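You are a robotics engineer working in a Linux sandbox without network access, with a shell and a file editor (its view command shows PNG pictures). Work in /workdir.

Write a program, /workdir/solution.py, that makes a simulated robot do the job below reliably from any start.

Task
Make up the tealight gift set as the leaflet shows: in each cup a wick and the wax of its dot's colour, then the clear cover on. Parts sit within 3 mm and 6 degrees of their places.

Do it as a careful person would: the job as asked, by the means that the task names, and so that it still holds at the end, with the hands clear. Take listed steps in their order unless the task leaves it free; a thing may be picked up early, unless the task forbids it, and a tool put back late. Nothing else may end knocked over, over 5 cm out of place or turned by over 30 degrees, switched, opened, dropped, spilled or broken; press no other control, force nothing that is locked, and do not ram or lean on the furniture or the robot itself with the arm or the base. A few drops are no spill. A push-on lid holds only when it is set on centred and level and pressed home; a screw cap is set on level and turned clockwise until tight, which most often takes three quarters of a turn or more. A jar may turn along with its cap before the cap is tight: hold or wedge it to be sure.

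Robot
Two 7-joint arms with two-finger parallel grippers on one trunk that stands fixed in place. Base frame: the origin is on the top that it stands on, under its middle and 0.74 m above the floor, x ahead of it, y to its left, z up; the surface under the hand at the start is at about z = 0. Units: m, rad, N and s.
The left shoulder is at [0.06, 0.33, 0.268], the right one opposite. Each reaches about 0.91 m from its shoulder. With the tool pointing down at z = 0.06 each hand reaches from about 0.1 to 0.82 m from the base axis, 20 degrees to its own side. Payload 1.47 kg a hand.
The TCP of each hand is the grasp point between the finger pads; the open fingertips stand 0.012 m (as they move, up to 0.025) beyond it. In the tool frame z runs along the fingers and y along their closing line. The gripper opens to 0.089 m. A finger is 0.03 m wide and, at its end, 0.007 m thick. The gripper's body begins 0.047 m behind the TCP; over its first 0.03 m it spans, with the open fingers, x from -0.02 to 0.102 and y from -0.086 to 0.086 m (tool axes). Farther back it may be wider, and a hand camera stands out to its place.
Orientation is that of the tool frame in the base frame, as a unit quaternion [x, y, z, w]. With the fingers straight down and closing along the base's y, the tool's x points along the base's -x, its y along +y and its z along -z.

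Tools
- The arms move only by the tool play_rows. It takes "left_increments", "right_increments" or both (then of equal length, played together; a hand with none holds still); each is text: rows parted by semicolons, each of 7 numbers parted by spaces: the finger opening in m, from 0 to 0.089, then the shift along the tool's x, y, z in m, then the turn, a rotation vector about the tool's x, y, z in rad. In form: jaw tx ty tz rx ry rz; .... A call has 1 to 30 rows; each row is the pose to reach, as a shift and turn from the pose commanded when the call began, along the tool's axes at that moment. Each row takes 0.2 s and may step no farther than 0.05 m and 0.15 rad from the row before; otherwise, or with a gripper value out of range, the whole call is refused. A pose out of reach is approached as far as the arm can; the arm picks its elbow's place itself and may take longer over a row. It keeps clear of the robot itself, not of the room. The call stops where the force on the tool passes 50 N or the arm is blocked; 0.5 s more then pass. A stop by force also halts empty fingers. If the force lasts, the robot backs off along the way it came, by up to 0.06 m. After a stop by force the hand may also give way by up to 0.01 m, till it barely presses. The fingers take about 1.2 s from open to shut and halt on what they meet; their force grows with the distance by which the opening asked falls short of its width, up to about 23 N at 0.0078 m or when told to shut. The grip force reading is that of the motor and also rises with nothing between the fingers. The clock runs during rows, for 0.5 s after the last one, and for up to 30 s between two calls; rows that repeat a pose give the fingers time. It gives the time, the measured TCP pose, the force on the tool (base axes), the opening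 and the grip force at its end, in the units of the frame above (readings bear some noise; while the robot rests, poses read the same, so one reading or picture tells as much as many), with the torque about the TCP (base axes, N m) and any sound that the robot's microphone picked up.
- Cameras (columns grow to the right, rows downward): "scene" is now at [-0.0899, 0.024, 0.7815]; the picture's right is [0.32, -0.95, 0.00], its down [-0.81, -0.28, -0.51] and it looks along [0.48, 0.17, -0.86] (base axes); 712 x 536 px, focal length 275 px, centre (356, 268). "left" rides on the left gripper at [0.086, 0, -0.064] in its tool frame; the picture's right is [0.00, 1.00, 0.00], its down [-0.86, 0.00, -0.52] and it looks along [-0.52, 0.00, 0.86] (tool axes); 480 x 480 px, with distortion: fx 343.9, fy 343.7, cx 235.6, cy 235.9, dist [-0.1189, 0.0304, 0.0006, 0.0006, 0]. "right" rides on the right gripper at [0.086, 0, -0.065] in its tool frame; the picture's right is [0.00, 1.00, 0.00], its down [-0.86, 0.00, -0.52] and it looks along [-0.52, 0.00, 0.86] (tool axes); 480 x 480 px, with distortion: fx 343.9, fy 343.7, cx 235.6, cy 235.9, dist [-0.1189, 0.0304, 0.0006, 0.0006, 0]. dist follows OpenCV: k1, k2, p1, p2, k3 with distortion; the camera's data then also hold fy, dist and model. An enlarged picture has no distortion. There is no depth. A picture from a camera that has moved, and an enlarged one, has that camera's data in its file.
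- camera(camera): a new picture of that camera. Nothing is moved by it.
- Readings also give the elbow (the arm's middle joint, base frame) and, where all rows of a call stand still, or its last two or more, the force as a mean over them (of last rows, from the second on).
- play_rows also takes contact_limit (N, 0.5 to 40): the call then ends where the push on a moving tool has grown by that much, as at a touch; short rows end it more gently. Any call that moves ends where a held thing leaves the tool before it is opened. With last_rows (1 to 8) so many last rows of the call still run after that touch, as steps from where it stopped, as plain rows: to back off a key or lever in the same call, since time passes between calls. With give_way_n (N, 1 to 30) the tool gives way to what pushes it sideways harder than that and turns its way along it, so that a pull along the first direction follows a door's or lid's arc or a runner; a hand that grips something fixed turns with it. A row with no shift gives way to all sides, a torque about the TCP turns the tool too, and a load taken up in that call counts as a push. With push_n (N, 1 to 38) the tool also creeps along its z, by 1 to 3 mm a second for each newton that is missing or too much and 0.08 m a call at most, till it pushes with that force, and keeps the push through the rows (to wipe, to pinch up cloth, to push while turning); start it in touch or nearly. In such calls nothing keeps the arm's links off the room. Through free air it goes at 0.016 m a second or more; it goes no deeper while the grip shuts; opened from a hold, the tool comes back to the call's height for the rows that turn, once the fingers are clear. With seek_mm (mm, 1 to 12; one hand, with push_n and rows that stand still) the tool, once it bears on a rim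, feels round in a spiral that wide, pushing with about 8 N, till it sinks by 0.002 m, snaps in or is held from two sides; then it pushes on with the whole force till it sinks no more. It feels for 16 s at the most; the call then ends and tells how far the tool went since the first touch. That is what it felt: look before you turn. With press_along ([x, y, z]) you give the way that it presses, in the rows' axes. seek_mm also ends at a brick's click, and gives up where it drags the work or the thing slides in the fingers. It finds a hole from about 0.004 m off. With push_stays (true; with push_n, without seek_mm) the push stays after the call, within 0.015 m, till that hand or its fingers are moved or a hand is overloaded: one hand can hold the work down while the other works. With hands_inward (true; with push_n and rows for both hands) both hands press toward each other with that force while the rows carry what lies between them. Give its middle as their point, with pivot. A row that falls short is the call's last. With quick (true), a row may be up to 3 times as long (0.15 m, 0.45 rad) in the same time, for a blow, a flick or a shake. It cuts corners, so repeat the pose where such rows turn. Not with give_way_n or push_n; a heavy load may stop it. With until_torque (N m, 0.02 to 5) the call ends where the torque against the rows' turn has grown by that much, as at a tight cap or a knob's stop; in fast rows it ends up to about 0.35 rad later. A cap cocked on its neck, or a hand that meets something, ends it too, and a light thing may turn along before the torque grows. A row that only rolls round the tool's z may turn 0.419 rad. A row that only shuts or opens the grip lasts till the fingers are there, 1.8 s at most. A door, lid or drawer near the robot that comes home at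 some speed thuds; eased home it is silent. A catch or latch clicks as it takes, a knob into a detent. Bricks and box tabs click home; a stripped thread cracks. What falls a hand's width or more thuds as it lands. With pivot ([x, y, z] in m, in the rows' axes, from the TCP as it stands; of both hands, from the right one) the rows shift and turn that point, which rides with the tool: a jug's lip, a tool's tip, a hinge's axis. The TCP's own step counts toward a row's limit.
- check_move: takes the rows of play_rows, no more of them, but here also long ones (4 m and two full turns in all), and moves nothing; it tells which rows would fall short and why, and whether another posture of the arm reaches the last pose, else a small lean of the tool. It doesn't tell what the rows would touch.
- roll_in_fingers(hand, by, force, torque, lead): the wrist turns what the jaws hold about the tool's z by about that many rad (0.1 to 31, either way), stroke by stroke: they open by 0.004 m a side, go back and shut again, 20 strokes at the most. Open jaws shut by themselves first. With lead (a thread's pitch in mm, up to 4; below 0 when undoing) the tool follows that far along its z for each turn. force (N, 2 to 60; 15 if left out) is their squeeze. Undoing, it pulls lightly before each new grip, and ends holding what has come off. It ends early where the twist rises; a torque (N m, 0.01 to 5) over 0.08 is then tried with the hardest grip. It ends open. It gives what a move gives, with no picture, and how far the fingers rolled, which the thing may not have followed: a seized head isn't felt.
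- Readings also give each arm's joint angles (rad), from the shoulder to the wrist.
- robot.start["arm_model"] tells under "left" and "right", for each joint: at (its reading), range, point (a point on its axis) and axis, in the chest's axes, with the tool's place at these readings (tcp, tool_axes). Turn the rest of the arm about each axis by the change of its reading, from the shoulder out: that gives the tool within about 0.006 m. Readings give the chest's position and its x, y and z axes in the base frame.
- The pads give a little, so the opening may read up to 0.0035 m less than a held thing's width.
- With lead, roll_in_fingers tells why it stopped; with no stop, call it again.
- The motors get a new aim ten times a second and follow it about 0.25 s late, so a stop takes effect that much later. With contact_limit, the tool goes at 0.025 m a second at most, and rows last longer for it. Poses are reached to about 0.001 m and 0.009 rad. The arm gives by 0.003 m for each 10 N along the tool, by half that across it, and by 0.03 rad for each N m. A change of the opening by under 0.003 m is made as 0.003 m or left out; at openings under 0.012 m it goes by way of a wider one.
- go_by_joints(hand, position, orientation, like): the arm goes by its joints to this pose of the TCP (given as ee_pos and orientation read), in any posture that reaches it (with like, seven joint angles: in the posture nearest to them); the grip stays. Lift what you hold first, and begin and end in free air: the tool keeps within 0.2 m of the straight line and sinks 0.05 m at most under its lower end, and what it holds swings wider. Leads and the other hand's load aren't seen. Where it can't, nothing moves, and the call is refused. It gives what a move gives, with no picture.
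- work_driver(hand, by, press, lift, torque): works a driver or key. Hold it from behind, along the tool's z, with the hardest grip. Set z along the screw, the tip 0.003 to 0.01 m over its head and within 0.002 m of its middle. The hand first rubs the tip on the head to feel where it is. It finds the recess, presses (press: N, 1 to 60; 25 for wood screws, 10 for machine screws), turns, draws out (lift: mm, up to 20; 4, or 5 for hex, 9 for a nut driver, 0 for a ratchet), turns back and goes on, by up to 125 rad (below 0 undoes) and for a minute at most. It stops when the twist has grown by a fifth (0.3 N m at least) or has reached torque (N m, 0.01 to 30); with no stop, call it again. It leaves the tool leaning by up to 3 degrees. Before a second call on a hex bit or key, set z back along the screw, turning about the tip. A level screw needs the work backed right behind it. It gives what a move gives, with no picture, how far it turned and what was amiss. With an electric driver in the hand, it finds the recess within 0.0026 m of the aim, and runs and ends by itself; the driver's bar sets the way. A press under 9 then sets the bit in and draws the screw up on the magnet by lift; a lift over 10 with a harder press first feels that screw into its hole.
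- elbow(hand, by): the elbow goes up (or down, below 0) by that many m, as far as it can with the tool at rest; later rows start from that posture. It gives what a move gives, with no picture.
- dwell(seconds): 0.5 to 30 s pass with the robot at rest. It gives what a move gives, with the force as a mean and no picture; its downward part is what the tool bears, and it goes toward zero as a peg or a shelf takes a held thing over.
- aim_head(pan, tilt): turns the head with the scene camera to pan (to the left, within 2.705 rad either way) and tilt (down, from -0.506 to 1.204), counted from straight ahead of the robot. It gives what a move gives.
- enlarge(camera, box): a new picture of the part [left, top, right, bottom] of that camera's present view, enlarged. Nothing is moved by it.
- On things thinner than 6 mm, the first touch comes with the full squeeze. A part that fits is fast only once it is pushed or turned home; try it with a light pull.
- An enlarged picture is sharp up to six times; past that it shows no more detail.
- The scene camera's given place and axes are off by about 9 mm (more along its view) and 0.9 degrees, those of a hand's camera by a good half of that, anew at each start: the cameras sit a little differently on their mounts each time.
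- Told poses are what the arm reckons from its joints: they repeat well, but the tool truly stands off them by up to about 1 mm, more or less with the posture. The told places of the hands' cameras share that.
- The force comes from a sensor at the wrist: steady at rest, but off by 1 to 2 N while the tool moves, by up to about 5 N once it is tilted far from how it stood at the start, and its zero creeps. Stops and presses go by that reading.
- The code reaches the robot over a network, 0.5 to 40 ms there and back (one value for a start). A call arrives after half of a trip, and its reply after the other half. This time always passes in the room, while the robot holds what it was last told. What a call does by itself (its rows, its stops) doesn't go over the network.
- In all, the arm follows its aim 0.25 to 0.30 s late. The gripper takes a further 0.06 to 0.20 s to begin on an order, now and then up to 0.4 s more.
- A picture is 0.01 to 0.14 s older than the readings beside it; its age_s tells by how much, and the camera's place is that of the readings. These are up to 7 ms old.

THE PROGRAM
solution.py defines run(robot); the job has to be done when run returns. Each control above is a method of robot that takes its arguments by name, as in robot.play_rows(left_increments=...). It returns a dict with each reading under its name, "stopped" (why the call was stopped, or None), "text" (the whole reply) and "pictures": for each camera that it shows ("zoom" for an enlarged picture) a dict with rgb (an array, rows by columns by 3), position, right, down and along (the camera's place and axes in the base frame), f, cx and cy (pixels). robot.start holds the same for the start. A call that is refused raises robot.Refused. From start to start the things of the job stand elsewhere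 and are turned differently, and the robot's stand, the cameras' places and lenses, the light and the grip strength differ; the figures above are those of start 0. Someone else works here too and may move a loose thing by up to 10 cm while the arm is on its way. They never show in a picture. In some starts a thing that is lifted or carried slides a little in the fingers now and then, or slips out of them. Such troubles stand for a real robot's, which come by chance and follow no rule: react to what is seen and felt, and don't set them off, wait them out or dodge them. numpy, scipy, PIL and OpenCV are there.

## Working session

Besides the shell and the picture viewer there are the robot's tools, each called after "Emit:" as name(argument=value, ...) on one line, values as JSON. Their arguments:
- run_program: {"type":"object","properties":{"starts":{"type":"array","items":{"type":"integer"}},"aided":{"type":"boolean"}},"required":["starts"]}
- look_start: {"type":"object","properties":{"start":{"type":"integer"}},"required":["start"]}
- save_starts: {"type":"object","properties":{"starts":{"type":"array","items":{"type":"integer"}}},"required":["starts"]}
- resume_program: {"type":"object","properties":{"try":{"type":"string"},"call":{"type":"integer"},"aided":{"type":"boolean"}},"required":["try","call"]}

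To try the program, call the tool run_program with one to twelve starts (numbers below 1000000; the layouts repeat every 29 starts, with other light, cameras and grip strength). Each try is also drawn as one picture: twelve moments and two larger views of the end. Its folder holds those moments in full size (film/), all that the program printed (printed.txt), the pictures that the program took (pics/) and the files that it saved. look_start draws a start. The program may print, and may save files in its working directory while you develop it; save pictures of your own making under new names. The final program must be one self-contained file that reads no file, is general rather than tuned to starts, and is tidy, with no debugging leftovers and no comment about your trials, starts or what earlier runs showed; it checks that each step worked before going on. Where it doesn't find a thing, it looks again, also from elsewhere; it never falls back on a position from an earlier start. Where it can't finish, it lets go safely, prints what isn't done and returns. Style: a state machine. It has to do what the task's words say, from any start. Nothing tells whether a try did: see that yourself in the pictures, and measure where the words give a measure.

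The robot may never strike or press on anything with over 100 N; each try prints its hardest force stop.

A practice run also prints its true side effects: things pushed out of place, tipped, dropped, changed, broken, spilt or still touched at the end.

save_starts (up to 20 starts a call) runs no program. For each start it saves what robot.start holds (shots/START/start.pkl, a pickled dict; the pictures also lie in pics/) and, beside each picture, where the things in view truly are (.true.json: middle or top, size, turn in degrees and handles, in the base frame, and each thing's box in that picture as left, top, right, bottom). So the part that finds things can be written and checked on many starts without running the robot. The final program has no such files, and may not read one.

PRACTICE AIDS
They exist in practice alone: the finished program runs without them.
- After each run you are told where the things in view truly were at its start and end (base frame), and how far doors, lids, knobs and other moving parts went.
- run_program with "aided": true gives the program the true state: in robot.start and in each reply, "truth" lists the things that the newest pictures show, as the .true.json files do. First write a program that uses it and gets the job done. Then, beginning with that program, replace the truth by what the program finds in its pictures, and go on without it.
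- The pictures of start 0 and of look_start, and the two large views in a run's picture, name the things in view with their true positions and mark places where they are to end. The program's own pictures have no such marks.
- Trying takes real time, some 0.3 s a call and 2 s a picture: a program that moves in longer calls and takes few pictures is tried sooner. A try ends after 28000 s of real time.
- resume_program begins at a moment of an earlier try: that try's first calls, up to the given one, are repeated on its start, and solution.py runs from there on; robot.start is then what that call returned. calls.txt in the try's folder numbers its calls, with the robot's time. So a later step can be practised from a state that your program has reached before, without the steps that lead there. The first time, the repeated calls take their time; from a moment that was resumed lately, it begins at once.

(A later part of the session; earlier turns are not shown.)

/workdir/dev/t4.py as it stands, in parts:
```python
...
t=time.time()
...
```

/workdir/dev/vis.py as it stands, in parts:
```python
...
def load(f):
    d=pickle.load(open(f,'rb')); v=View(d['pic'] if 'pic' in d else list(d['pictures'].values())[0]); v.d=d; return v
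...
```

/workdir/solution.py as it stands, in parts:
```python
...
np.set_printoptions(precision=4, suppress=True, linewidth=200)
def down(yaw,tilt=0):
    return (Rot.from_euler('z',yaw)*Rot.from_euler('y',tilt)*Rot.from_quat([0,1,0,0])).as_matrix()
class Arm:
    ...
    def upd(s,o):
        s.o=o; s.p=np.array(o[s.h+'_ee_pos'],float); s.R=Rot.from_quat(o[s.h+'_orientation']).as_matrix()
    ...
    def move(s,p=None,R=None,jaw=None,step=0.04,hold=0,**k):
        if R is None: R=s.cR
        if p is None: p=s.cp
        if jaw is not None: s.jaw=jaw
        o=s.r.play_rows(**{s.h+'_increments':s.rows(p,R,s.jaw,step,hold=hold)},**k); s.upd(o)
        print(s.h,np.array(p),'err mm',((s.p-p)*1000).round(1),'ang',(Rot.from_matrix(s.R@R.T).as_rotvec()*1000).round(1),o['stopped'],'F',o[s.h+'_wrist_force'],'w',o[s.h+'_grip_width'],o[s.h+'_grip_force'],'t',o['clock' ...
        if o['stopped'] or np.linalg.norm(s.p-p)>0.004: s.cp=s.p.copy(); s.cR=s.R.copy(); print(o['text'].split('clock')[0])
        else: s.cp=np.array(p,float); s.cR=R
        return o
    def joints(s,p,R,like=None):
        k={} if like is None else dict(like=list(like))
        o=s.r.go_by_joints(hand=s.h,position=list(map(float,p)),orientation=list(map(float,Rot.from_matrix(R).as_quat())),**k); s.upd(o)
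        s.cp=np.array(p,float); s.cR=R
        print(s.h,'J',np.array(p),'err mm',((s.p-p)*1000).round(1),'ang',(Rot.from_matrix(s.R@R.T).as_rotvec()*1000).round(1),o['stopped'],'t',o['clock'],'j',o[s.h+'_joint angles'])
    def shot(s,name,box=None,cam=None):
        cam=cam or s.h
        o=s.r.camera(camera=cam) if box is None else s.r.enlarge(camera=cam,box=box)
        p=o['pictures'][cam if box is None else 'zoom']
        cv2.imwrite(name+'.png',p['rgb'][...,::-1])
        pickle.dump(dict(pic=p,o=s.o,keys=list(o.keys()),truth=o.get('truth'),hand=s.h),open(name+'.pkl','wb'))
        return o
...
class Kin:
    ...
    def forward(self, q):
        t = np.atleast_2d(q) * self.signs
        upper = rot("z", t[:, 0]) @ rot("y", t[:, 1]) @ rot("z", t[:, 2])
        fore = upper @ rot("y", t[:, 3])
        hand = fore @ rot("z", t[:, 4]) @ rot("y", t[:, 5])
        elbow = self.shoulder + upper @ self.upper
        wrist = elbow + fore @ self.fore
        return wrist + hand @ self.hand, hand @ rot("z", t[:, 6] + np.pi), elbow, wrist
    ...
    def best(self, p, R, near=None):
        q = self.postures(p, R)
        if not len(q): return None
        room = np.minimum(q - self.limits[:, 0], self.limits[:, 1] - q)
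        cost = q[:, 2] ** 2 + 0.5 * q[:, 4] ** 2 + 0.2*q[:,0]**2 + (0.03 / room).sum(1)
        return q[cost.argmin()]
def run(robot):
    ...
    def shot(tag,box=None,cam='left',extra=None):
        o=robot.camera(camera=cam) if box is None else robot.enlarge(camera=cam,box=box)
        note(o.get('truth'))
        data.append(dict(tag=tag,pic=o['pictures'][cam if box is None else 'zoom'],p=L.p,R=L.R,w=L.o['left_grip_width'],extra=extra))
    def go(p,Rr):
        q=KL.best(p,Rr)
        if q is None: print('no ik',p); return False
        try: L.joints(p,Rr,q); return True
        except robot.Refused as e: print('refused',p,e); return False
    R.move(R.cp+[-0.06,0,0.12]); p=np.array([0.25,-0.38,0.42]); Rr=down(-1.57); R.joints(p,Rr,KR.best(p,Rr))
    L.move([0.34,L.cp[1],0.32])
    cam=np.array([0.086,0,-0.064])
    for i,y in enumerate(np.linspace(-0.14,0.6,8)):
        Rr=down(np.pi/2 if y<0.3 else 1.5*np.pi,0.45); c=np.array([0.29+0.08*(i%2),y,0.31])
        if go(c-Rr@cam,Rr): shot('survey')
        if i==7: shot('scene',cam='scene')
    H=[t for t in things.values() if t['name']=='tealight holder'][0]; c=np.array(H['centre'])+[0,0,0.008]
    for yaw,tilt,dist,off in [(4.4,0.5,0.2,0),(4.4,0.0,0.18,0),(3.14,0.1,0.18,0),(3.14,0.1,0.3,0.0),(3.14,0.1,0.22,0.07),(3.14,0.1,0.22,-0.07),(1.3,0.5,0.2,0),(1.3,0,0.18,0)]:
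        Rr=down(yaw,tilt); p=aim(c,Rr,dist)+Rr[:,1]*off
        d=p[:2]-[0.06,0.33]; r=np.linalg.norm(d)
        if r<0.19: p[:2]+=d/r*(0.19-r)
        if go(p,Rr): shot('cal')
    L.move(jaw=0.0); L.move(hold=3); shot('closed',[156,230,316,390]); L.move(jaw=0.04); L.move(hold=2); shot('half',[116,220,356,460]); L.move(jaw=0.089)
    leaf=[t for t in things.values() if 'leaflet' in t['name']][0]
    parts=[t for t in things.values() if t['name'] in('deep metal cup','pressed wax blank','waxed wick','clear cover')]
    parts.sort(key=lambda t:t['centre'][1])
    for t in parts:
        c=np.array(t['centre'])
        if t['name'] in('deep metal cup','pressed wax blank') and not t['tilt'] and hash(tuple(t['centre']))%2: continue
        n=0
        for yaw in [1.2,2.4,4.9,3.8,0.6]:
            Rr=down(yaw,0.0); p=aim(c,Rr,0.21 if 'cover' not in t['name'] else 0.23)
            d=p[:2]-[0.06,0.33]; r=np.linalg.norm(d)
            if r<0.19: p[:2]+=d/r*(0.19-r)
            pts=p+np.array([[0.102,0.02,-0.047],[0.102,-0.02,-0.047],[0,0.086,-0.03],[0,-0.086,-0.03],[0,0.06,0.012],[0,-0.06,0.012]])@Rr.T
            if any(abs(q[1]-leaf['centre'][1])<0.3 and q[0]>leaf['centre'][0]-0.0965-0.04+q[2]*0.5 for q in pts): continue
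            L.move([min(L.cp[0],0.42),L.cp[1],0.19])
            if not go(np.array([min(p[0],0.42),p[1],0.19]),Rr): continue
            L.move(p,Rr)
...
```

Emit:
run_program(starts=[5,10], aided=true)

```text
start 5: the program ran to its end; ended at 219 s after 179 calls; force stops 0; side effects: none; picture: runs/007_start5/film.png
truly, at the start (base frame, m): tealight holder middle [0.323, 0.173, 0.012], turned 159.0 degrees; deep metal cup middle [0.272, 0.308, 0.01], turned -138.0 degrees; pressed wax blank middle [0.322, -0.066, 0.021], turned 90.0 degrees; deep metal cup middle [0.421, 0.302, 0.01], turned -53.0 degrees; pressed wax blank middle [0.288, 0.043, 0.018], turned -69.0 degrees; deep metal cup middle [0.244, 0.393, 0.019], turned 56.0 degrees; waxed wick middle [0.466, 0.396, 0.004], turned -63.0 degrees; pressed wax blank middle [0.259, -0.119, 0.021], turned -154.0 degrees; deep metal cup middle [0.355, 0.458, 0.019], turned -35.0 degrees; pressed wax blank middle [0.26, -0.054, 0.021], turned -115.0 degrees; clear cover middle [0.401, -0.085, 0.032], turned -90.0 degrees; gift set leaflet middle [0.59, 0.233, 0.133], turned -97.0 degrees; wax board middle [0.325, -0.085, 0.005], turned -90.0 degrees; folded teal t-shirt middle [0.379, -0.379, 0.029], turned -89.0 degrees; folded teal t-shirt middle [0.396, -0.374, 0.009], turned -91.0 degrees; cup board middle [0.325, 0.445, 0.005], turned -90.0 degrees
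truly, at the end (base frame, m): tealight holder middle [0.323, 0.173, 0.012], turned 159.0 degrees; deep metal cup middle [0.272, 0.308, 0.01], turned -138.0 degrees; pressed wax blank middle [0.322, -0.066, 0.021], turned 90.0 degrees; deep metal cup middle [0.421, 0.302, 0.01], turned -53.0 degrees; pressed wax blank middle [0.288, 0.043, 0.018], turned -69.0 degrees; pressed wax blank middle [0.259, -0.119, 0.021], turned -154.0 degrees; waxed wick middle [0.445, 0.56, 0.019], turned -180.0 degrees; pressed wax blank middle [0.26, -0.054, 0.021], turned -115.0 degrees; clear cover middle [0.401, -0.085, 0.032], turned -90.0 degrees; teal t-shirt middle [0.323, 0.734, 0.05], its own corners (two of the hem, then the upper outer ends) [[0.423, 0.691, 0.006], [0.39, 0.709, 0.005], [0.42, 0.774, 0.035], [0.42, 0.759, 0.008]], the middle of its top edge [0.265, 0.756, 0.082], 12% lying open; cup board middle [0.325, 0.445, 0.005], turned -90.0 degrees; washing basket middle [0.32, 0.74, 0.043], turned -90.0 degrees; gift set leaflet middle [0.59, 0.233, 0.133], turned -97.0 degrees; folded teal t-shirt middle [0.379, -0.379, 0.029], turned -89.0 degrees; folded teal t-shirt middle [0.396, -0.374, 0.009], turned -91.0 degrees
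3, -0.182, 0.99, -2.658]
left [0.2168 0.5139 0.19  ] err mm [ 0.4 -0.4  0.4] ang [ 5.6 -1.   1. ] None F [0.1, 0.1, -0.1] w 0.0887 0.1 t 193.0 j [-0.66, -0.838, -0.183, 2.813, -0.152, 1.159, -2.663]
left J [0.2417 0.5197 0.19  ] err mm [0.4 0.6 0.1] ang [ 3.  -3.3  0.6] None t 195.1 j [-0.625, -0.731, -0.169, 2.761, -0.127, 1.103, -1.433]
left [0.2417 0.5197 0.1437] err mm [ 0.2 -0.1  0.3] ang [-1.9  0.7  0.6] None F [-0.1, -0.3, 0.0] w 0.0887 0.1 t 196.0 j [-0.621, -0.653, -0.194, 2.854, -0.145, 0.939, -1.431]
left [0.2417 0.5197 0.19  ] err mm [-0.2 -0.2  0.3] ang [0.  0.  0.6] None F [-0.2, -0.2, 0.1] w 0.0887 0.1 t 196.9 j [-0.613, -0.733, -0.18, 2.759, -0.134, 1.11, -1.428]
left J [0.2208 0.5573 0.19  ] err mm [0.3 0.1 0. ] ang [-2.6 -3.1 -0.7] None t 200.2 j [-0.785, -0.656, -0.161, 2.719, -0.105, 1.075, 0.894]
left [0.2208 0.5573 0.1437] err mm [ 0.3  0.5 -0. ] ang [-5.4 -3.3 -3.5] None F [-0.1, -0.3, -0.4] w 0.0887 0.0 t 201.2 j [-0.787, -0.574, -0.178, 2.808, -0.115, 0.904, 0.89]
left [0.2208 0.5573 0.19  ] err mm [ 0.  -0.5  0.2] ang [-2.3 -5.9 -3.5] None F [-0.2, -0.4, -0.4] w 0.0887 0.0 t 202.1 j [-0.785, -0.661, -0.159, 2.721, -0.106, 1.075, 0.892]
left J [0.42   0.5389 0.19  ] err mm [0.8 0.3 0.2] ang [-1.7 -1.1 -1.8] None t 206.5 j [-0.319, -0.133, -0.202, 2.297, -0.028, 0.974, -2.447]
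left [0.4368 0.5389 0.1347] err mm [ 0.  -0.5 -0.1] ang [-1.7 -1.1 -1.8] None F [0.3, 0.0, -0.2] w 0.0887 0.1 t 207.6 j [-0.305, 0.002, -0.201, 2.328, 0.005, 0.812, -2.454]
left [0.42   0.5389 0.19  ] err mm [-0.6  0.4  0.5] ang [-2.2 -3.9 -1.8] None F [-0.1, -0.4, -0.3] w 0.0887 0.1 t 208.5 j [-0.314, -0.14, -0.208, 2.304, -0.03, 0.972, -2.447]
left J [0.42   0.5823 0.19  ] err mm [ 0.3 -0.4  0.1] ang [-1.5  1.3 -0.7] None t 213.2 j [-0.492, -0.054, -0.117, 2.215, -0.007, 0.983, 1.152]
left [0.4408 0.5823 0.1347] err mm [0.7 0.4 0.5] ang [-3.1  2.6 -3.5] None F [0.2, -0.1, -0.1] w 0.0887 0.2 t 214.2 j [-0.478, 0.086, -0.108, 2.225, 0.014, 0.836, 1.161]
left [0.42   0.5823 0.19  ] err mm [-0.2 -0.3 -0.2] ang [-2.8 -0.3 -3.5] None F [-0.1, -0.4, -0.4] w 0.0887 0.0 t 215.1 j [-0.485, -0.056, -0.124, 2.218, -0.007, 0.979, 1.15]
left J [0.42   0.5739 0.19  ] err mm [-0.1  0.3  0.5] ang [ 1.9  0.6 -4.8] None t 217.0 j [-0.705, -0.072, 0.108, 2.232, 0.007, 0.981, 0.054]
left [0.4629 0.5739 0.1347] err mm [-0.7  0.5 -0.1] ang [-0.6  1.9 -0.4] None F [0.1, -0.4, -0.4] w 0.0887 0.1 t 218.7 j [-0.67, 0.124, 0.127, 2.178, -0.024, 0.841, 0.129]
done 53 143.03361582756042

start 10: the program ran to its end; ended at 172 s after 138 calls; force stops 0; side effects: none; picture: runs/007_start10/film.png
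truly, at the start (base frame, m): tealight holder middle [0.193, 0.194, 0.012], turned 167.0 degrees; deep metal cup middle [0.167, 0.378, 0.016], turned -125.0 degrees; waxed wick middle [0.359, 0.571, 0.028], turned 179.0 degrees; pressed wax blank middle [0.269, 0.014, 0.021], turned 90.0 degrees; deep metal cup middle [0.252, 0.461, 0.019], turned -137.0 degrees; waxed wick middle [0.375, 0.613, 0.019], turned 77.0 degrees; pressed wax blank middle [0.271, -0.048, 0.021], turned -30.0 degrees; deep metal cup middle [0.19, 0.516, 0.019], turned 178.0 degrees; waxed wick middle [0.22, 0.6, 0.028], turned 164.0 degrees; pressed wax blank middle [0.265, 0.086, 0.021], turned -12.0 degrees; deep metal cup middle [0.344, 0.481, 0.019], turned -166.0 degrees; waxed wick middle [0.255, 0.625, 0.017], turned -68.0 degrees; pressed wax blank middle [0.19, 0.041, 0.021], turned -168.0 degrees; clear cover middle [0.35, -0.026, 0.032], turned -90.0 degrees; teal t-shirt middle [0.273, 0.784, 0.05], its own corners (two of the hem, then the upper outer ends) [[0.373, 0.741, 0.006], [0.34, 0.759, 0.005], [0.37, 0.824, 0.035], [0.37, 0.809, 0.008]], the middle of its top edge [0.215, 0.806, 0.082], 12% lying open; washing basket middle [0.27, 0.79, 0.043], turned -90.0 degrees
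truly, at the end (base frame, m): tealight holder middle [0.193, 0.194, 0.012], turned 167.0 degrees; pressed wax blank middle [0.269, 0.014, 0.021], turned 90.0 degrees; pressed wax blank middle [0.271, -0.048, 0.021], turned -30.0 degrees; waxed wick middle [0.22, 0.6, 0.028], turned 164.0 degrees; pressed wax blank middle [0.265, 0.086, 0.021], turned -12.0 degrees; pressed wax blank middle [0.19, 0.041, 0.021], turned -168.0 degrees; clear cover middle [0.35, -0.026, 0.032], turned -90.0 degrees; teal t-shirt middle [0.273, 0.784, 0.05], its own corners (two of the hem, then the upper outer ends) [[0.373, 0.741, 0.006], [0.34, 0.759, 0.005], [0.37, 0.824, 0.035], [0.37, 0.809, 0.008]], the middle of its top edge [0.215, 0.806, 0.082], 12% lying open; washing basket middle [0.27, 0.79, 0.043], turned -90.0 degrees; cup board middle [0.275, 0.495, 0.005], turned -90.0 degrees; folded teal t-shirt middle [0.329, -0.329, 0.029], turned -89.0 degrees
3, -2.634]
left [0.3668 0.5919 0.19  ] err mm [-0.2 -0.5 -0.4] ang [ 2.8 -0.5  3.8] None F [-0.1, -0.2, -0.2] w 0.0883 0.1 t 147.3 j [-0.681, -0.176, -0.023, 2.347, -0.007, 0.97, -2.637]
left J [0.3917 0.5977 0.19  ] err mm [ 0.2  0.2 -0.5] ang [-4.5 -0.4 -3.8] None t 149.5 j [-0.548, -0.098, -0.131, 2.264, -0.012, 0.977, -1.415]
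left [0.3917 0.5977 0.1347] err mm [-0.   0.6  0.5] ang [-4.5 -0.4 -5.7] None F [-0.1, 0.1, 0.0] w 0.0883 0.1 t 150.4 j [-0.545, -0.012, -0.138, 2.34, 0.002, 0.815, -1.429]
left [0.3917 0.5977 0.19  ] err mm [ 0.2 -0.1  0.3] ang [-3.3 -3.  -5.7] None F [-0.1, -0.2, -0.2] w 0.0883 0.0 t 151.4 j [-0.539, -0.101, -0.138, 2.265, -0.012, 0.976, -1.415]
left J [0.3708 0.6353 0.19  ] err mm [ 0.2 -0.2  0.1] ang [-1.  -4.4  2.2] None t 154.9 j [-0.658, -0.07, -0.119, 2.234, -0.005, 0.976, 0.988]
left [0.3708 0.6353 0.1347] err mm [ 0.4  0.4 -0.6] ang [-1.3 -1.5 -0.7] None F [0.2, 0.0, -0.1] w 0.0883 0.0 t 155.9 j [-0.653, 0.017, -0.124, 2.311, 0.007, 0.813, 0.974]
left [0.3708 0.6353 0.19  ] err mm [-0.2 -0.7  0. ] ang [ 0.   0.  -0.7] None F [0.1, -0.1, -0.1] w 0.0883 0.1 t 156.9 j [-0.648, -0.072, -0.126, 2.234, -0.01, 0.977, 0.991]
left J [0.2468 0.6039 0.19  ] err mm [-0.4  0.2 -0.3] ang [ 1.1 -1.7  1. ] None t 161.9 j [-0.649, -0.454, -0.305, 2.571, -0.155, 1.009, -2.784]
left [0.2468 0.6039 0.1327] err mm [ 0.  -0.5 -0.1] ang [-0.5 -2.8  2.6] None F [-0.1, 0.0, -0.1] w 0.0883 0.1 t 162.8 j [-0.635, -0.346, -0.342, 2.667, -0.157, 0.81, -2.789]
left [0.2468 0.6039 0.19  ] err mm [ 0.  -0.2 -0.5] ang [ 2.3 -3.3  2.6] None F [-0.4, -0.2, -0.4] w 0.0883 0.1 t 163.8 j [-0.667, -0.454, -0.288, 2.573, -0.147, 1.007, -2.789]
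left J [0.2717 0.6097 0.19  ] err mm [-0.3  0.1  0. ] ang [-1.9  0.7  0.6] None t 165.9 j [-0.714, -0.367, -0.199, 2.512, -0.086, 0.993, -1.592]
left [0.2717 0.6097 0.1327] err mm [-0.3  0.1 -0.2] ang [-3.   3.3  0.6] None F [0.0, 0.0, 0.1] w 0.0883 0.0 t 166.9 j [-0.702, -0.26, -0.223, 2.602, -0.08, 0.799, -1.602]
left [0.2717 0.6097 0.19  ] err mm [-0.6 -0.4  0.1] ang [0.7 1.9 0.6] None F [0.0, -0.1, -0.1] w 0.0883 0.0 t 167.9 j [-0.698, -0.37, -0.213, 2.515, -0.093, 0.991, -1.588]
left J [0.2508 0.6473 0.19  ] err mm [ 0.1  0.  -0.1] ang [-2.8 -0.3 -3.5] None t 171.4 j [-0.775, -0.297, -0.243, 2.45, -0.084, 0.983, 0.794]
left [0.2508 0.6473 0.1327] err mm [-0.6 -0.2 -0.1] ang [-4.4  1.  -3.5] None F [0.1, -0.3, -0.2] w 0.0883 0.1 t 172.3 j [-0.77, -0.195, -0.262, 2.541, -0.07, 0.794, 0.777]
done 42 119.16065263748169
```

```bash
cd /workdir; ls runs; grep -hE 'refused|no ik|stopped|done' runs/00[78]*/printed.txt | cut -c1-250; df -h . | tail -1
```

```text
003_start0
004_start0
005_start0
006_start0
007_start10
007_start5
right J [ 0.25 -0.38  0.42] err mm [177.7   3.2  27.4] ang [  70.9  -52.8 1239.6] stopped (right hand): the arm was blocked; the commanded pose is now the measured one t 3.0 j [1.244, -0.628, -0.881, 1.665, -0.414, 1.843, -2.48]
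refused [0.1919 0.1932 0.1103] it found no way there; nothing moved
done 42 119.16065263748169
done 53 143.03361582756042
/dev/vda        252G  1.7G   80G   2% /
```

```bash
cd /workdir; head -3 runs/007_start5/printed.txt | cut -c1-250;  head -3 runs/007_start10/printed.txt | cut -c1-250; python3 - <<'E'
import pickle,cv2,numpy as np
D=pickle.load(open('runs/007_start5/data.pkl','rb'))
print(D['start']['right_joint angles'], pickle.load(open('runs/007_start10/data.pkl','rb'))['start']['right_joint angles'])
ims=[d['pic']['rgb'] for d in D['data'] if d['tag']=='survey']
cv2.imwrite('dev/m.png',np.vstack([np.hstack(ims[:4]),np.hstack(ims[4:])])[...,::-1])
a=[[d['pic']['rgb'] for d in pickle.load(open(f'runs/007_start{s}/data.pkl','rb'))['data'] if d['tag']=='scene'][0] for s in (5,10)]
cv2.imwrite('dev/m2.png',np.hstack(a)[...,::-1])
E
```

```text
right [ 0.3901 -0.1079  0.3799] err mm [-0.1 -0.1  0.1] ang [ 0. -2.  0.] None F [-0.1, -0.2, 0.3] w 0.0887 0.0 t 1.5 j [0.548, -0.258, 0.038, 1.874, 0.009, 1.525, -2.559]
right J [ 0.25 -0.38  0.42] err mm [-0.3 -0.3 -0.1] ang [-1.4 -1.4  0.6] None t 3.3 j [-0.152, -0.866, -0.047, 2.157, -0.038, 1.847, -1.766]
left [0.34   0.1815 0.32  ] err mm [0.  0.3 0.1] ang [-0. -4.  2.] None F [0.4, -0.1, 0.0] w 0.0887 0.1 t 4.4 j [1.164, -0.654, -0.487, 2.276, -0.295, 1.464, -2.342]
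right [ 0.4896 -0.33    0.4384] err mm [-0.4  0.5  0.4] ang [-0. -4. -0.] None F [0.2, 0.2, -0.1] w 0.0887 0.1 t 1.4 j [1.662, -0.546, -1.143, 1.515, -0.513, 1.833, -2.707]
right J [ 0.25 -0.38  0.42] err mm [177.7   3.2  27.4] ang [  70.9  -52.8 1239.6] stopped (right hand): the arm was blocked; the commanded pose is now the measured one t 3.0 j [1.244, -0.628, -0.881, 1.665, -0.414, 1.843, -2.48]
left [0.34   0.7241 0.32  ] err mm [ 0.8 -0.4  0.3] ang [-2.  2. -2.] None F [0.1, 0.1, -0.2] w 0.0887 0.1 t 4.7 j [-1.164, 0.014, 0.215, 1.759, -0.005, 1.368, 2.19]
[0.522, -0.087, -0.003, 2.047, -0.002, 1.183, -2.623] [1.834, -0.627, -1.422, 1.703, -0.62, 1.548, -2.681]
```

View /workdir/dev/m.png

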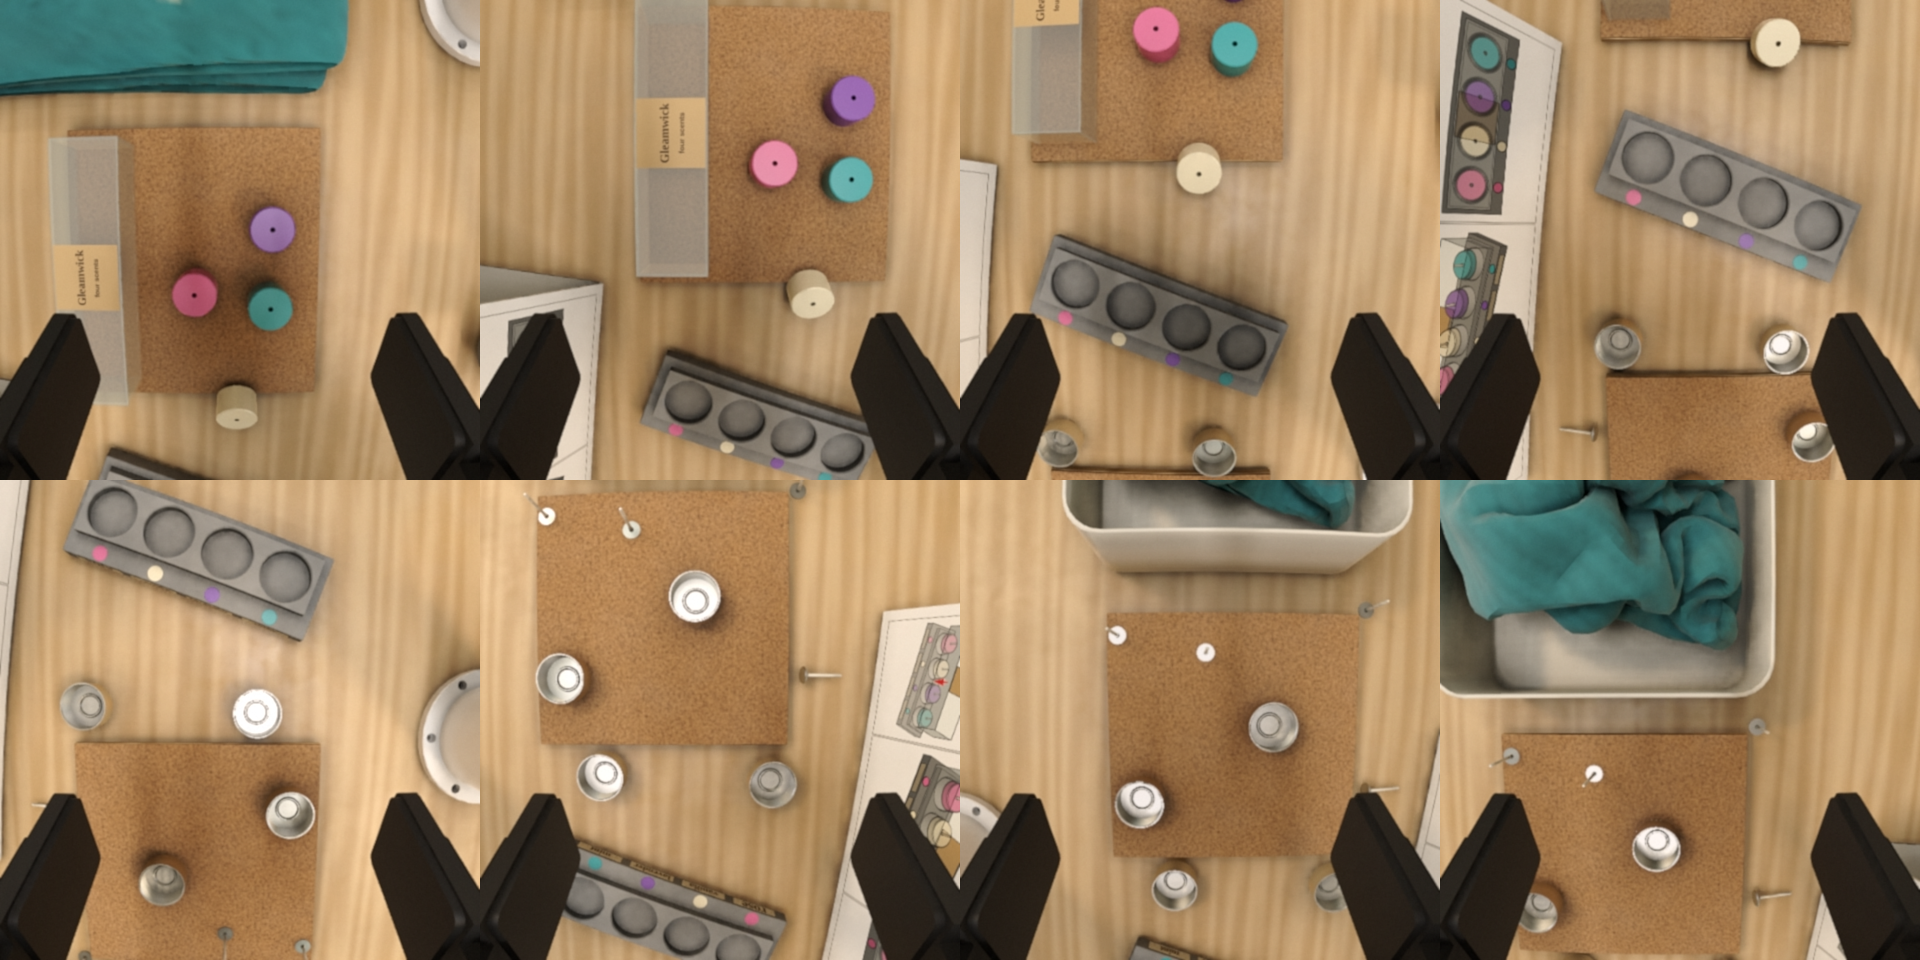

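View /workdir/dev/m2.png

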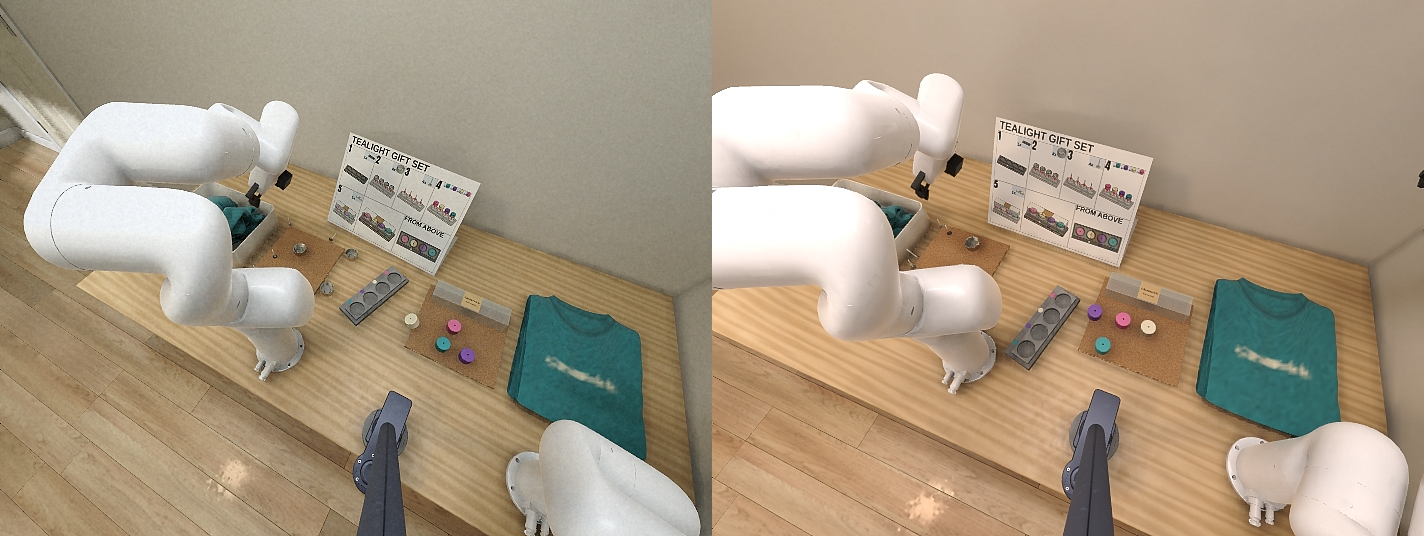

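```bash
cd /workdir; python3 - <<'E'
import pickle,cv2,numpy as np
for s in range(29):
    st=pickle.load(open(f'shots/{s}/start.pkl','rb'))
    print(s,'L',np.round(st['left_ee_pos'],2),np.round(st['left_orientation'],1),'R',np.round(st['right_ee_pos'],2),np.round(st['right_orientation'],1),np.round(st['right_joint angles'],1),np.round(st['right_elbow'],2))
ims=[]
for s in (5,10):
    D=pickle.load(open(f'runs/007_start{s}/data.pkl','rb'))
    ims+=[cv2.resize(d['pic']['rgb'],(320,320),interpolation=cv2.INTER_AREA) for d in D['data'] if d['tag']=='part' and (d['extra']['tilt'] or (s==5 and 'cover' in d['extra']['name']) or (s==10 and 'wick' in d['extra']['name'] and d['extra']['foot_top_z'][0]==0))]
print(len(ims))
while len(ims)%6: ims.append(ims[0]*0)
cv2.imwrite('dev/m.png',np.vstack([np.hstack(ims[i:i+6]) for i in range(0,len(ims),6)])[...,::-1])
E
```

```text
0 L [0.39 0.25 0.35] [ 0.  1. -0.  0.] R [ 0.51 -0.06  0.27] [-0.  1.  0.  0.] [ 0.1  0.2  0.5  1.7 -0.1  1.3 -2.5] [ 0.16 -0.3   0.55]
1 L [0.44 0.14 0.26] [0. 1. 0. 0.] R [ 0.39 -0.25  0.3 ] [0. 1. 0. 0.] [ 1.3 -0.8 -0.8  2.3 -0.5  1.5 -2.4] [ 0.05 -0.51  0.51]
2 L [0.42 0.2  0.28] [0. 1. 0. 0.] R [ 0.38 -0.09  0.32] [-0.  1.  0.  0.] [ 0.8 -0.3 -0.1  2.1 -0.   1.3 -2.5] [ 0.05 -0.35  0.56]
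3 L [0.46 0.08 0.27] [-0.  1.  0.  0.] R [ 0.37 -0.28  0.32] [ 0.  1. -0.  0.] [ 1.2 -0.8 -0.7  2.2 -0.5  1.6 -2.4] [ 0.03 -0.52  0.5 ]
4 L [0.42 0.2  0.32] [-0.  1.  0.  0.] R [ 0.38 -0.1   0.29] [0. 1. 0. 0.] [ 0.8 -0.3 -0.2  2.2 -0.1  1.3 -2.5] [ 0.04 -0.36  0.56]
5 L [0.43 0.18 0.29] [0. 1. 0. 0.] R [ 0.45 -0.11  0.26] [0. 1. 0. 0.] [ 0.5 -0.1 -0.   2.  -0.   1.2 -2.6] [ 0.08 -0.32  0.56]
6 L [0.4  0.22 0.28] [0. 1. 0. 0.] R [ 0.46 -0.08  0.28] [0. 1. 0. 0.] [ 1.  -0.  -0.5  1.9 -0.   1.2 -2.6] [ 0.1  -0.31  0.56]
7 L [0.48 0.39 0.28] [0. 1. 0. 0.] R [ 0.39 -0.06  0.33] [0. 1. 0. 0.] [ 0.6 -0.2  0.1  2.   0.   1.4 -2.5] [ 0.06 -0.33  0.57]
8 L [0.42 0.19 0.24] [0. 1. 0. 0.] R [ 0.44 -0.14  0.29] [0. 1. 0. 0.] [ 1.5 -0.3 -0.9  2.  -0.2  1.3 -2.5] [ 0.09 -0.39  0.56]
9 L [0.45 0.12 0.25] [0. 1. 0. 0.] R [ 0.4  -0.23  0.29] [ 0.  1. -0.  0.] [ 1.3 -0.7 -0.8  2.2 -0.5  1.4 -2.4] [ 0.06 -0.49  0.52]
10 L [0.13 0.72 0.32] [0. 1. 0. 0.] R [ 0.55 -0.33  0.32] [0. 1. 0. 0.] [ 1.8 -0.6 -1.4  1.7 -0.6  1.5 -2.7] [ 0.15 -0.48  0.51]
11 L [0.37 0.28 0.35] [0. 1. 0. 0.] R [ 0.55 -0.33  0.22] [-0.  1. -0.  0.] [-1.2  0.3  1.3  2.  -0.3  1.1 -2.9] [ 0.14 -0.4   0.55]
12 L [0.39 0.25 0.28] [0. 1. 0. 0.] R [ 0.37 -0.12  0.33] [-0.  1.  0. -0.] [ 1.1 -0.4 -0.4  2.1 -0.2  1.4 -2.4] [ 0.05 -0.4   0.56]
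13 L [0.37 0.28 0.32] [ 0.  1. -0.  0.] R [ 0.43 -0.33  0.32] [0. 1. 0. 0.] [ 1.4 -0.8 -0.9  2.1 -0.6  1.6 -2.6] [ 0.06 -0.52  0.5 ]
14 L [0.46 0.33 0.26] [-0.  1.  0.  0.] R [ 0.39 -0.06  0.27] [ 0.  1. -0.  0.] [ 0.6 -0.2  0.1  2.1  0.   1.2 -2.5] [ 0.06 -0.33  0.57]
15 L [0.42 0.48 0.31] [-0.  1.  0. -0.] R [ 0.39 -0.04  0.33] [0. 1. 0. 0.] [ 0.7 -0.1  0.1  1.9  0.   1.4 -2.4] [ 0.07 -0.32  0.57]
16 L [0.4  0.23 0.29] [0. 1. 0. 0.] R [ 0.36 -0.15  0.32] [0. 1. 0. 0.] [ 1.1 -0.5 -0.4  2.2 -0.2  1.4 -2.4] [ 0.03 -0.42  0.55]
17 L [0.39 0.24 0.32] [-0.  1.  0.  0.] R [ 0.39 -0.05  0.32] [ 0.  1. -0. -0.] [ 0.6 -0.2  0.1  2.   0.   1.4 -2.4] [ 0.06 -0.33  0.57]
18 L [0.4  0.24 0.31] [0. 1. 0. 0.] R [ 0.45 -0.12  0.28] [0. 1. 0. 0.] [ 0.7 -0.1 -0.2  2.  -0.   1.2 -2.6] [ 0.08 -0.33  0.56]
19 L [0.37 0.42 0.33] [0. 1. 0. 0.] R [ 0.46 -0.01  0.31] [0. 1. 0. 0.] [ 0.5  0.1  0.2  1.7 -0.   1.4 -2.5] [ 0.13 -0.28  0.55]
20 L [0.34 0.19 0.35] [-0.  1. -0. -0.] R [ 0.37 -0.12  0.34] [0. 1. 0. 0.] [ 1.1 -0.4 -0.4  2.1 -0.1  1.4 -2.4] [ 0.05 -0.39  0.56]
21 L [0.39 0.42 0.31] [0. 1. 0. 0.] R [ 0.55 -0.33  0.31] [0. 1. 0. 0.] [-1.3  0.7  1.7  1.7 -0.6  1.5 -2.7] [ 0.16 -0.48  0.5 ]
22 L [0.42 0.2  0.27] [0. 1. 0. 0.] R [ 0.43 -0.33  0.27] [0. 1. 0. 0.] [ 1.4 -0.9 -1.   2.2 -0.7  1.5 -2.5] [ 0.07 -0.55  0.47]
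23 L [0.38 0.11 0.32] [-0.  1. -0.  0.] R [ 0.35 -0.17  0.33] [0. 1. 0. 0.] [ 1.1 -0.6 -0.4  2.2 -0.2  1.4 -2.4] [ 0.02 -0.44  0.54]
24 L [0.11 0.73 0.34] [0. 1. 0. 0.] R [0.39 0.03 0.31] [0. 1. 0. 0.] [ 0.7  0.   0.1  1.8 -0.   1.3 -2.3] [ 0.1  -0.29  0.56]
25 L [0.54 0.06 0.26] [0. 1. 0. 0.] R [ 0.42 -0.34  0.31] [0. 1. 0. 0.] [-1.  -0.6  0.8  2.2  0.4  1.4  2.7] [ 0.02 -0.19  0.53]
26 L [0.38 0.08 0.32] [-0.  1.  0. -0.] R [ 0.4  -0.24  0.33] [0. 1. 0. 0.] [ 1.3 -0.7 -0.8  2.1 -0.4  1.5 -2.4] [ 0.06 -0.49  0.52]
27 L [0.26 0.68 0.29] [0. 1. 0. 0.] R [ 0.39 -0.05  0.3 ] [ 0.  1. -0.  0.] [ 0.6 -0.2  0.1  2.   0.   1.3 -2.4] [ 0.06 -0.32  0.57]
28 L [0.39 0.04 0.28] [-0.  1.  0. -0.] R [ 0.46 -0.33  0.28] [-0.  1.  0.  0.] [ 1.2 -0.6 -1.   2.2 -0.5  1.4 -2.7] [ 0.05 -0.47  0.53]
16
```

View /workdir/dev/m.png

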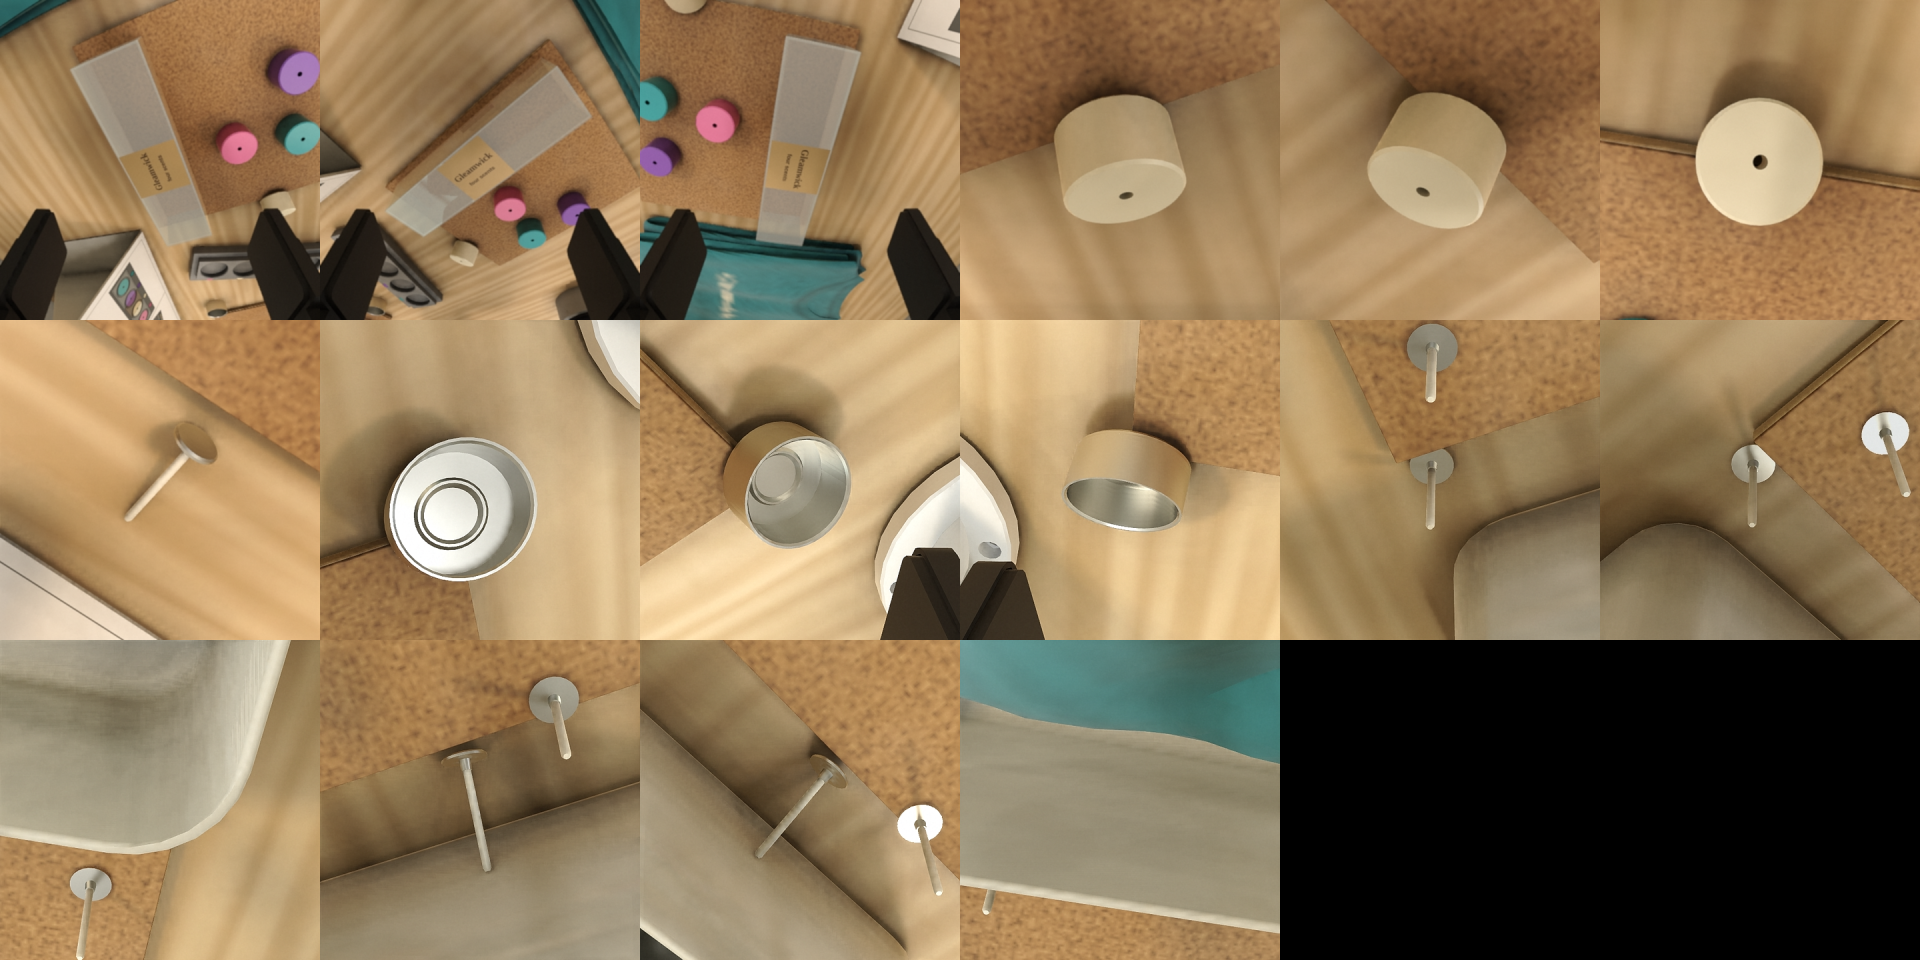

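```bash
cd /workdir; python3 - <<'E'
s=open('solution.py').read()
s=s.replace("""    R.move(R.cp+[-0.06,0,0.12]); p=np.array([0.25,-0.38,0.42]); Rr=down(-1.57); R.joints(p,Rr,KR.best(p,Rr))
    L.move([0.34,L.cp[1],0.32])
""","""    o=robot.elbow(hand='right',by=0.3); R.upd(o); R.cp=R.p; R.cR=R.R; print('ELBOW',o['stopped'],o['right_joint angles'],o['right_elbow'])
    R.move(R.cp+[-0.03,0,0.1])
    q=np.array([0.1,-0.6,0,1.6,0,0.9,np.clip(R.o['right_joint angles'][6],-2.5,2.5)]); f=KR.forward(q); R.joints(f[0][0],f[1][0],q)
    L.move([np.clip(L.cp[0],0.25,0.38),min(L.cp[1],0.65),0.33])
""")
s=s.replace("""    for i,y in enumerate(np.linspace(-0.14,0.6,8)):
        Rr=down(np.pi/2 if y<0.3 else 1.5*np.pi,0.45); c=np.array([0.29+0.08*(i%2),y,0.31])
        if go(c-Rr@cam,Rr): shot('survey')
        if i==7: shot('scene',cam='scene')
""","""    for c in [(0.53,0.45,0.42),(0.53,0.2,0.42),(0.53,-0.05,0.42)]:
        Rr=down(np.pi/2,0.45)
        if go(c-Rr@cam,Rr): shot('high')
    for i,y in enumerate(np.linspace(-0.15,0.69,9)):
        Rr=down(np.pi/2,0.45); c=np.array([0.38-0.11*(i%2),y,0.29])
        if go(c-Rr@cam,Rr): shot('survey')
""")
s=s.replace("for yaw in [1.2,2.4,4.9,3.8,0.6]:","for yaw in ([1.2,2.4,4.9,3.8,0.6] if 'wick' not in t['name'] else [0.75,3.3,1.9]):")
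s=s.replace("        n=0\n","        n=0 if t['tilt'] or 'wick' in t['name'] else 1\n")
s=s.replace("hash(tuple(t['centre']))%2","hash(tuple(t['centre']))%3")
s=s.replace("'j',o[s.h+'_joint angles'])\n        if o['stopped']","'j',o[s.h+'_joint angles'],file=LOG)\n        if o['stopped']").replace("'t',o['clock'],'j',o[s.h+'_joint angles'])\n    def shot","'t',o['clock'],'j',o[s.h+'_joint angles'],file=LOG)\n    def shot")
s=s.replace("def down(","LOG=open('log.txt','w',buffering=1)\ndef down(",1)
open('solution.py','w').write(s)
E
cp solution.py dev/collect.py
```

```text
(no output)
```

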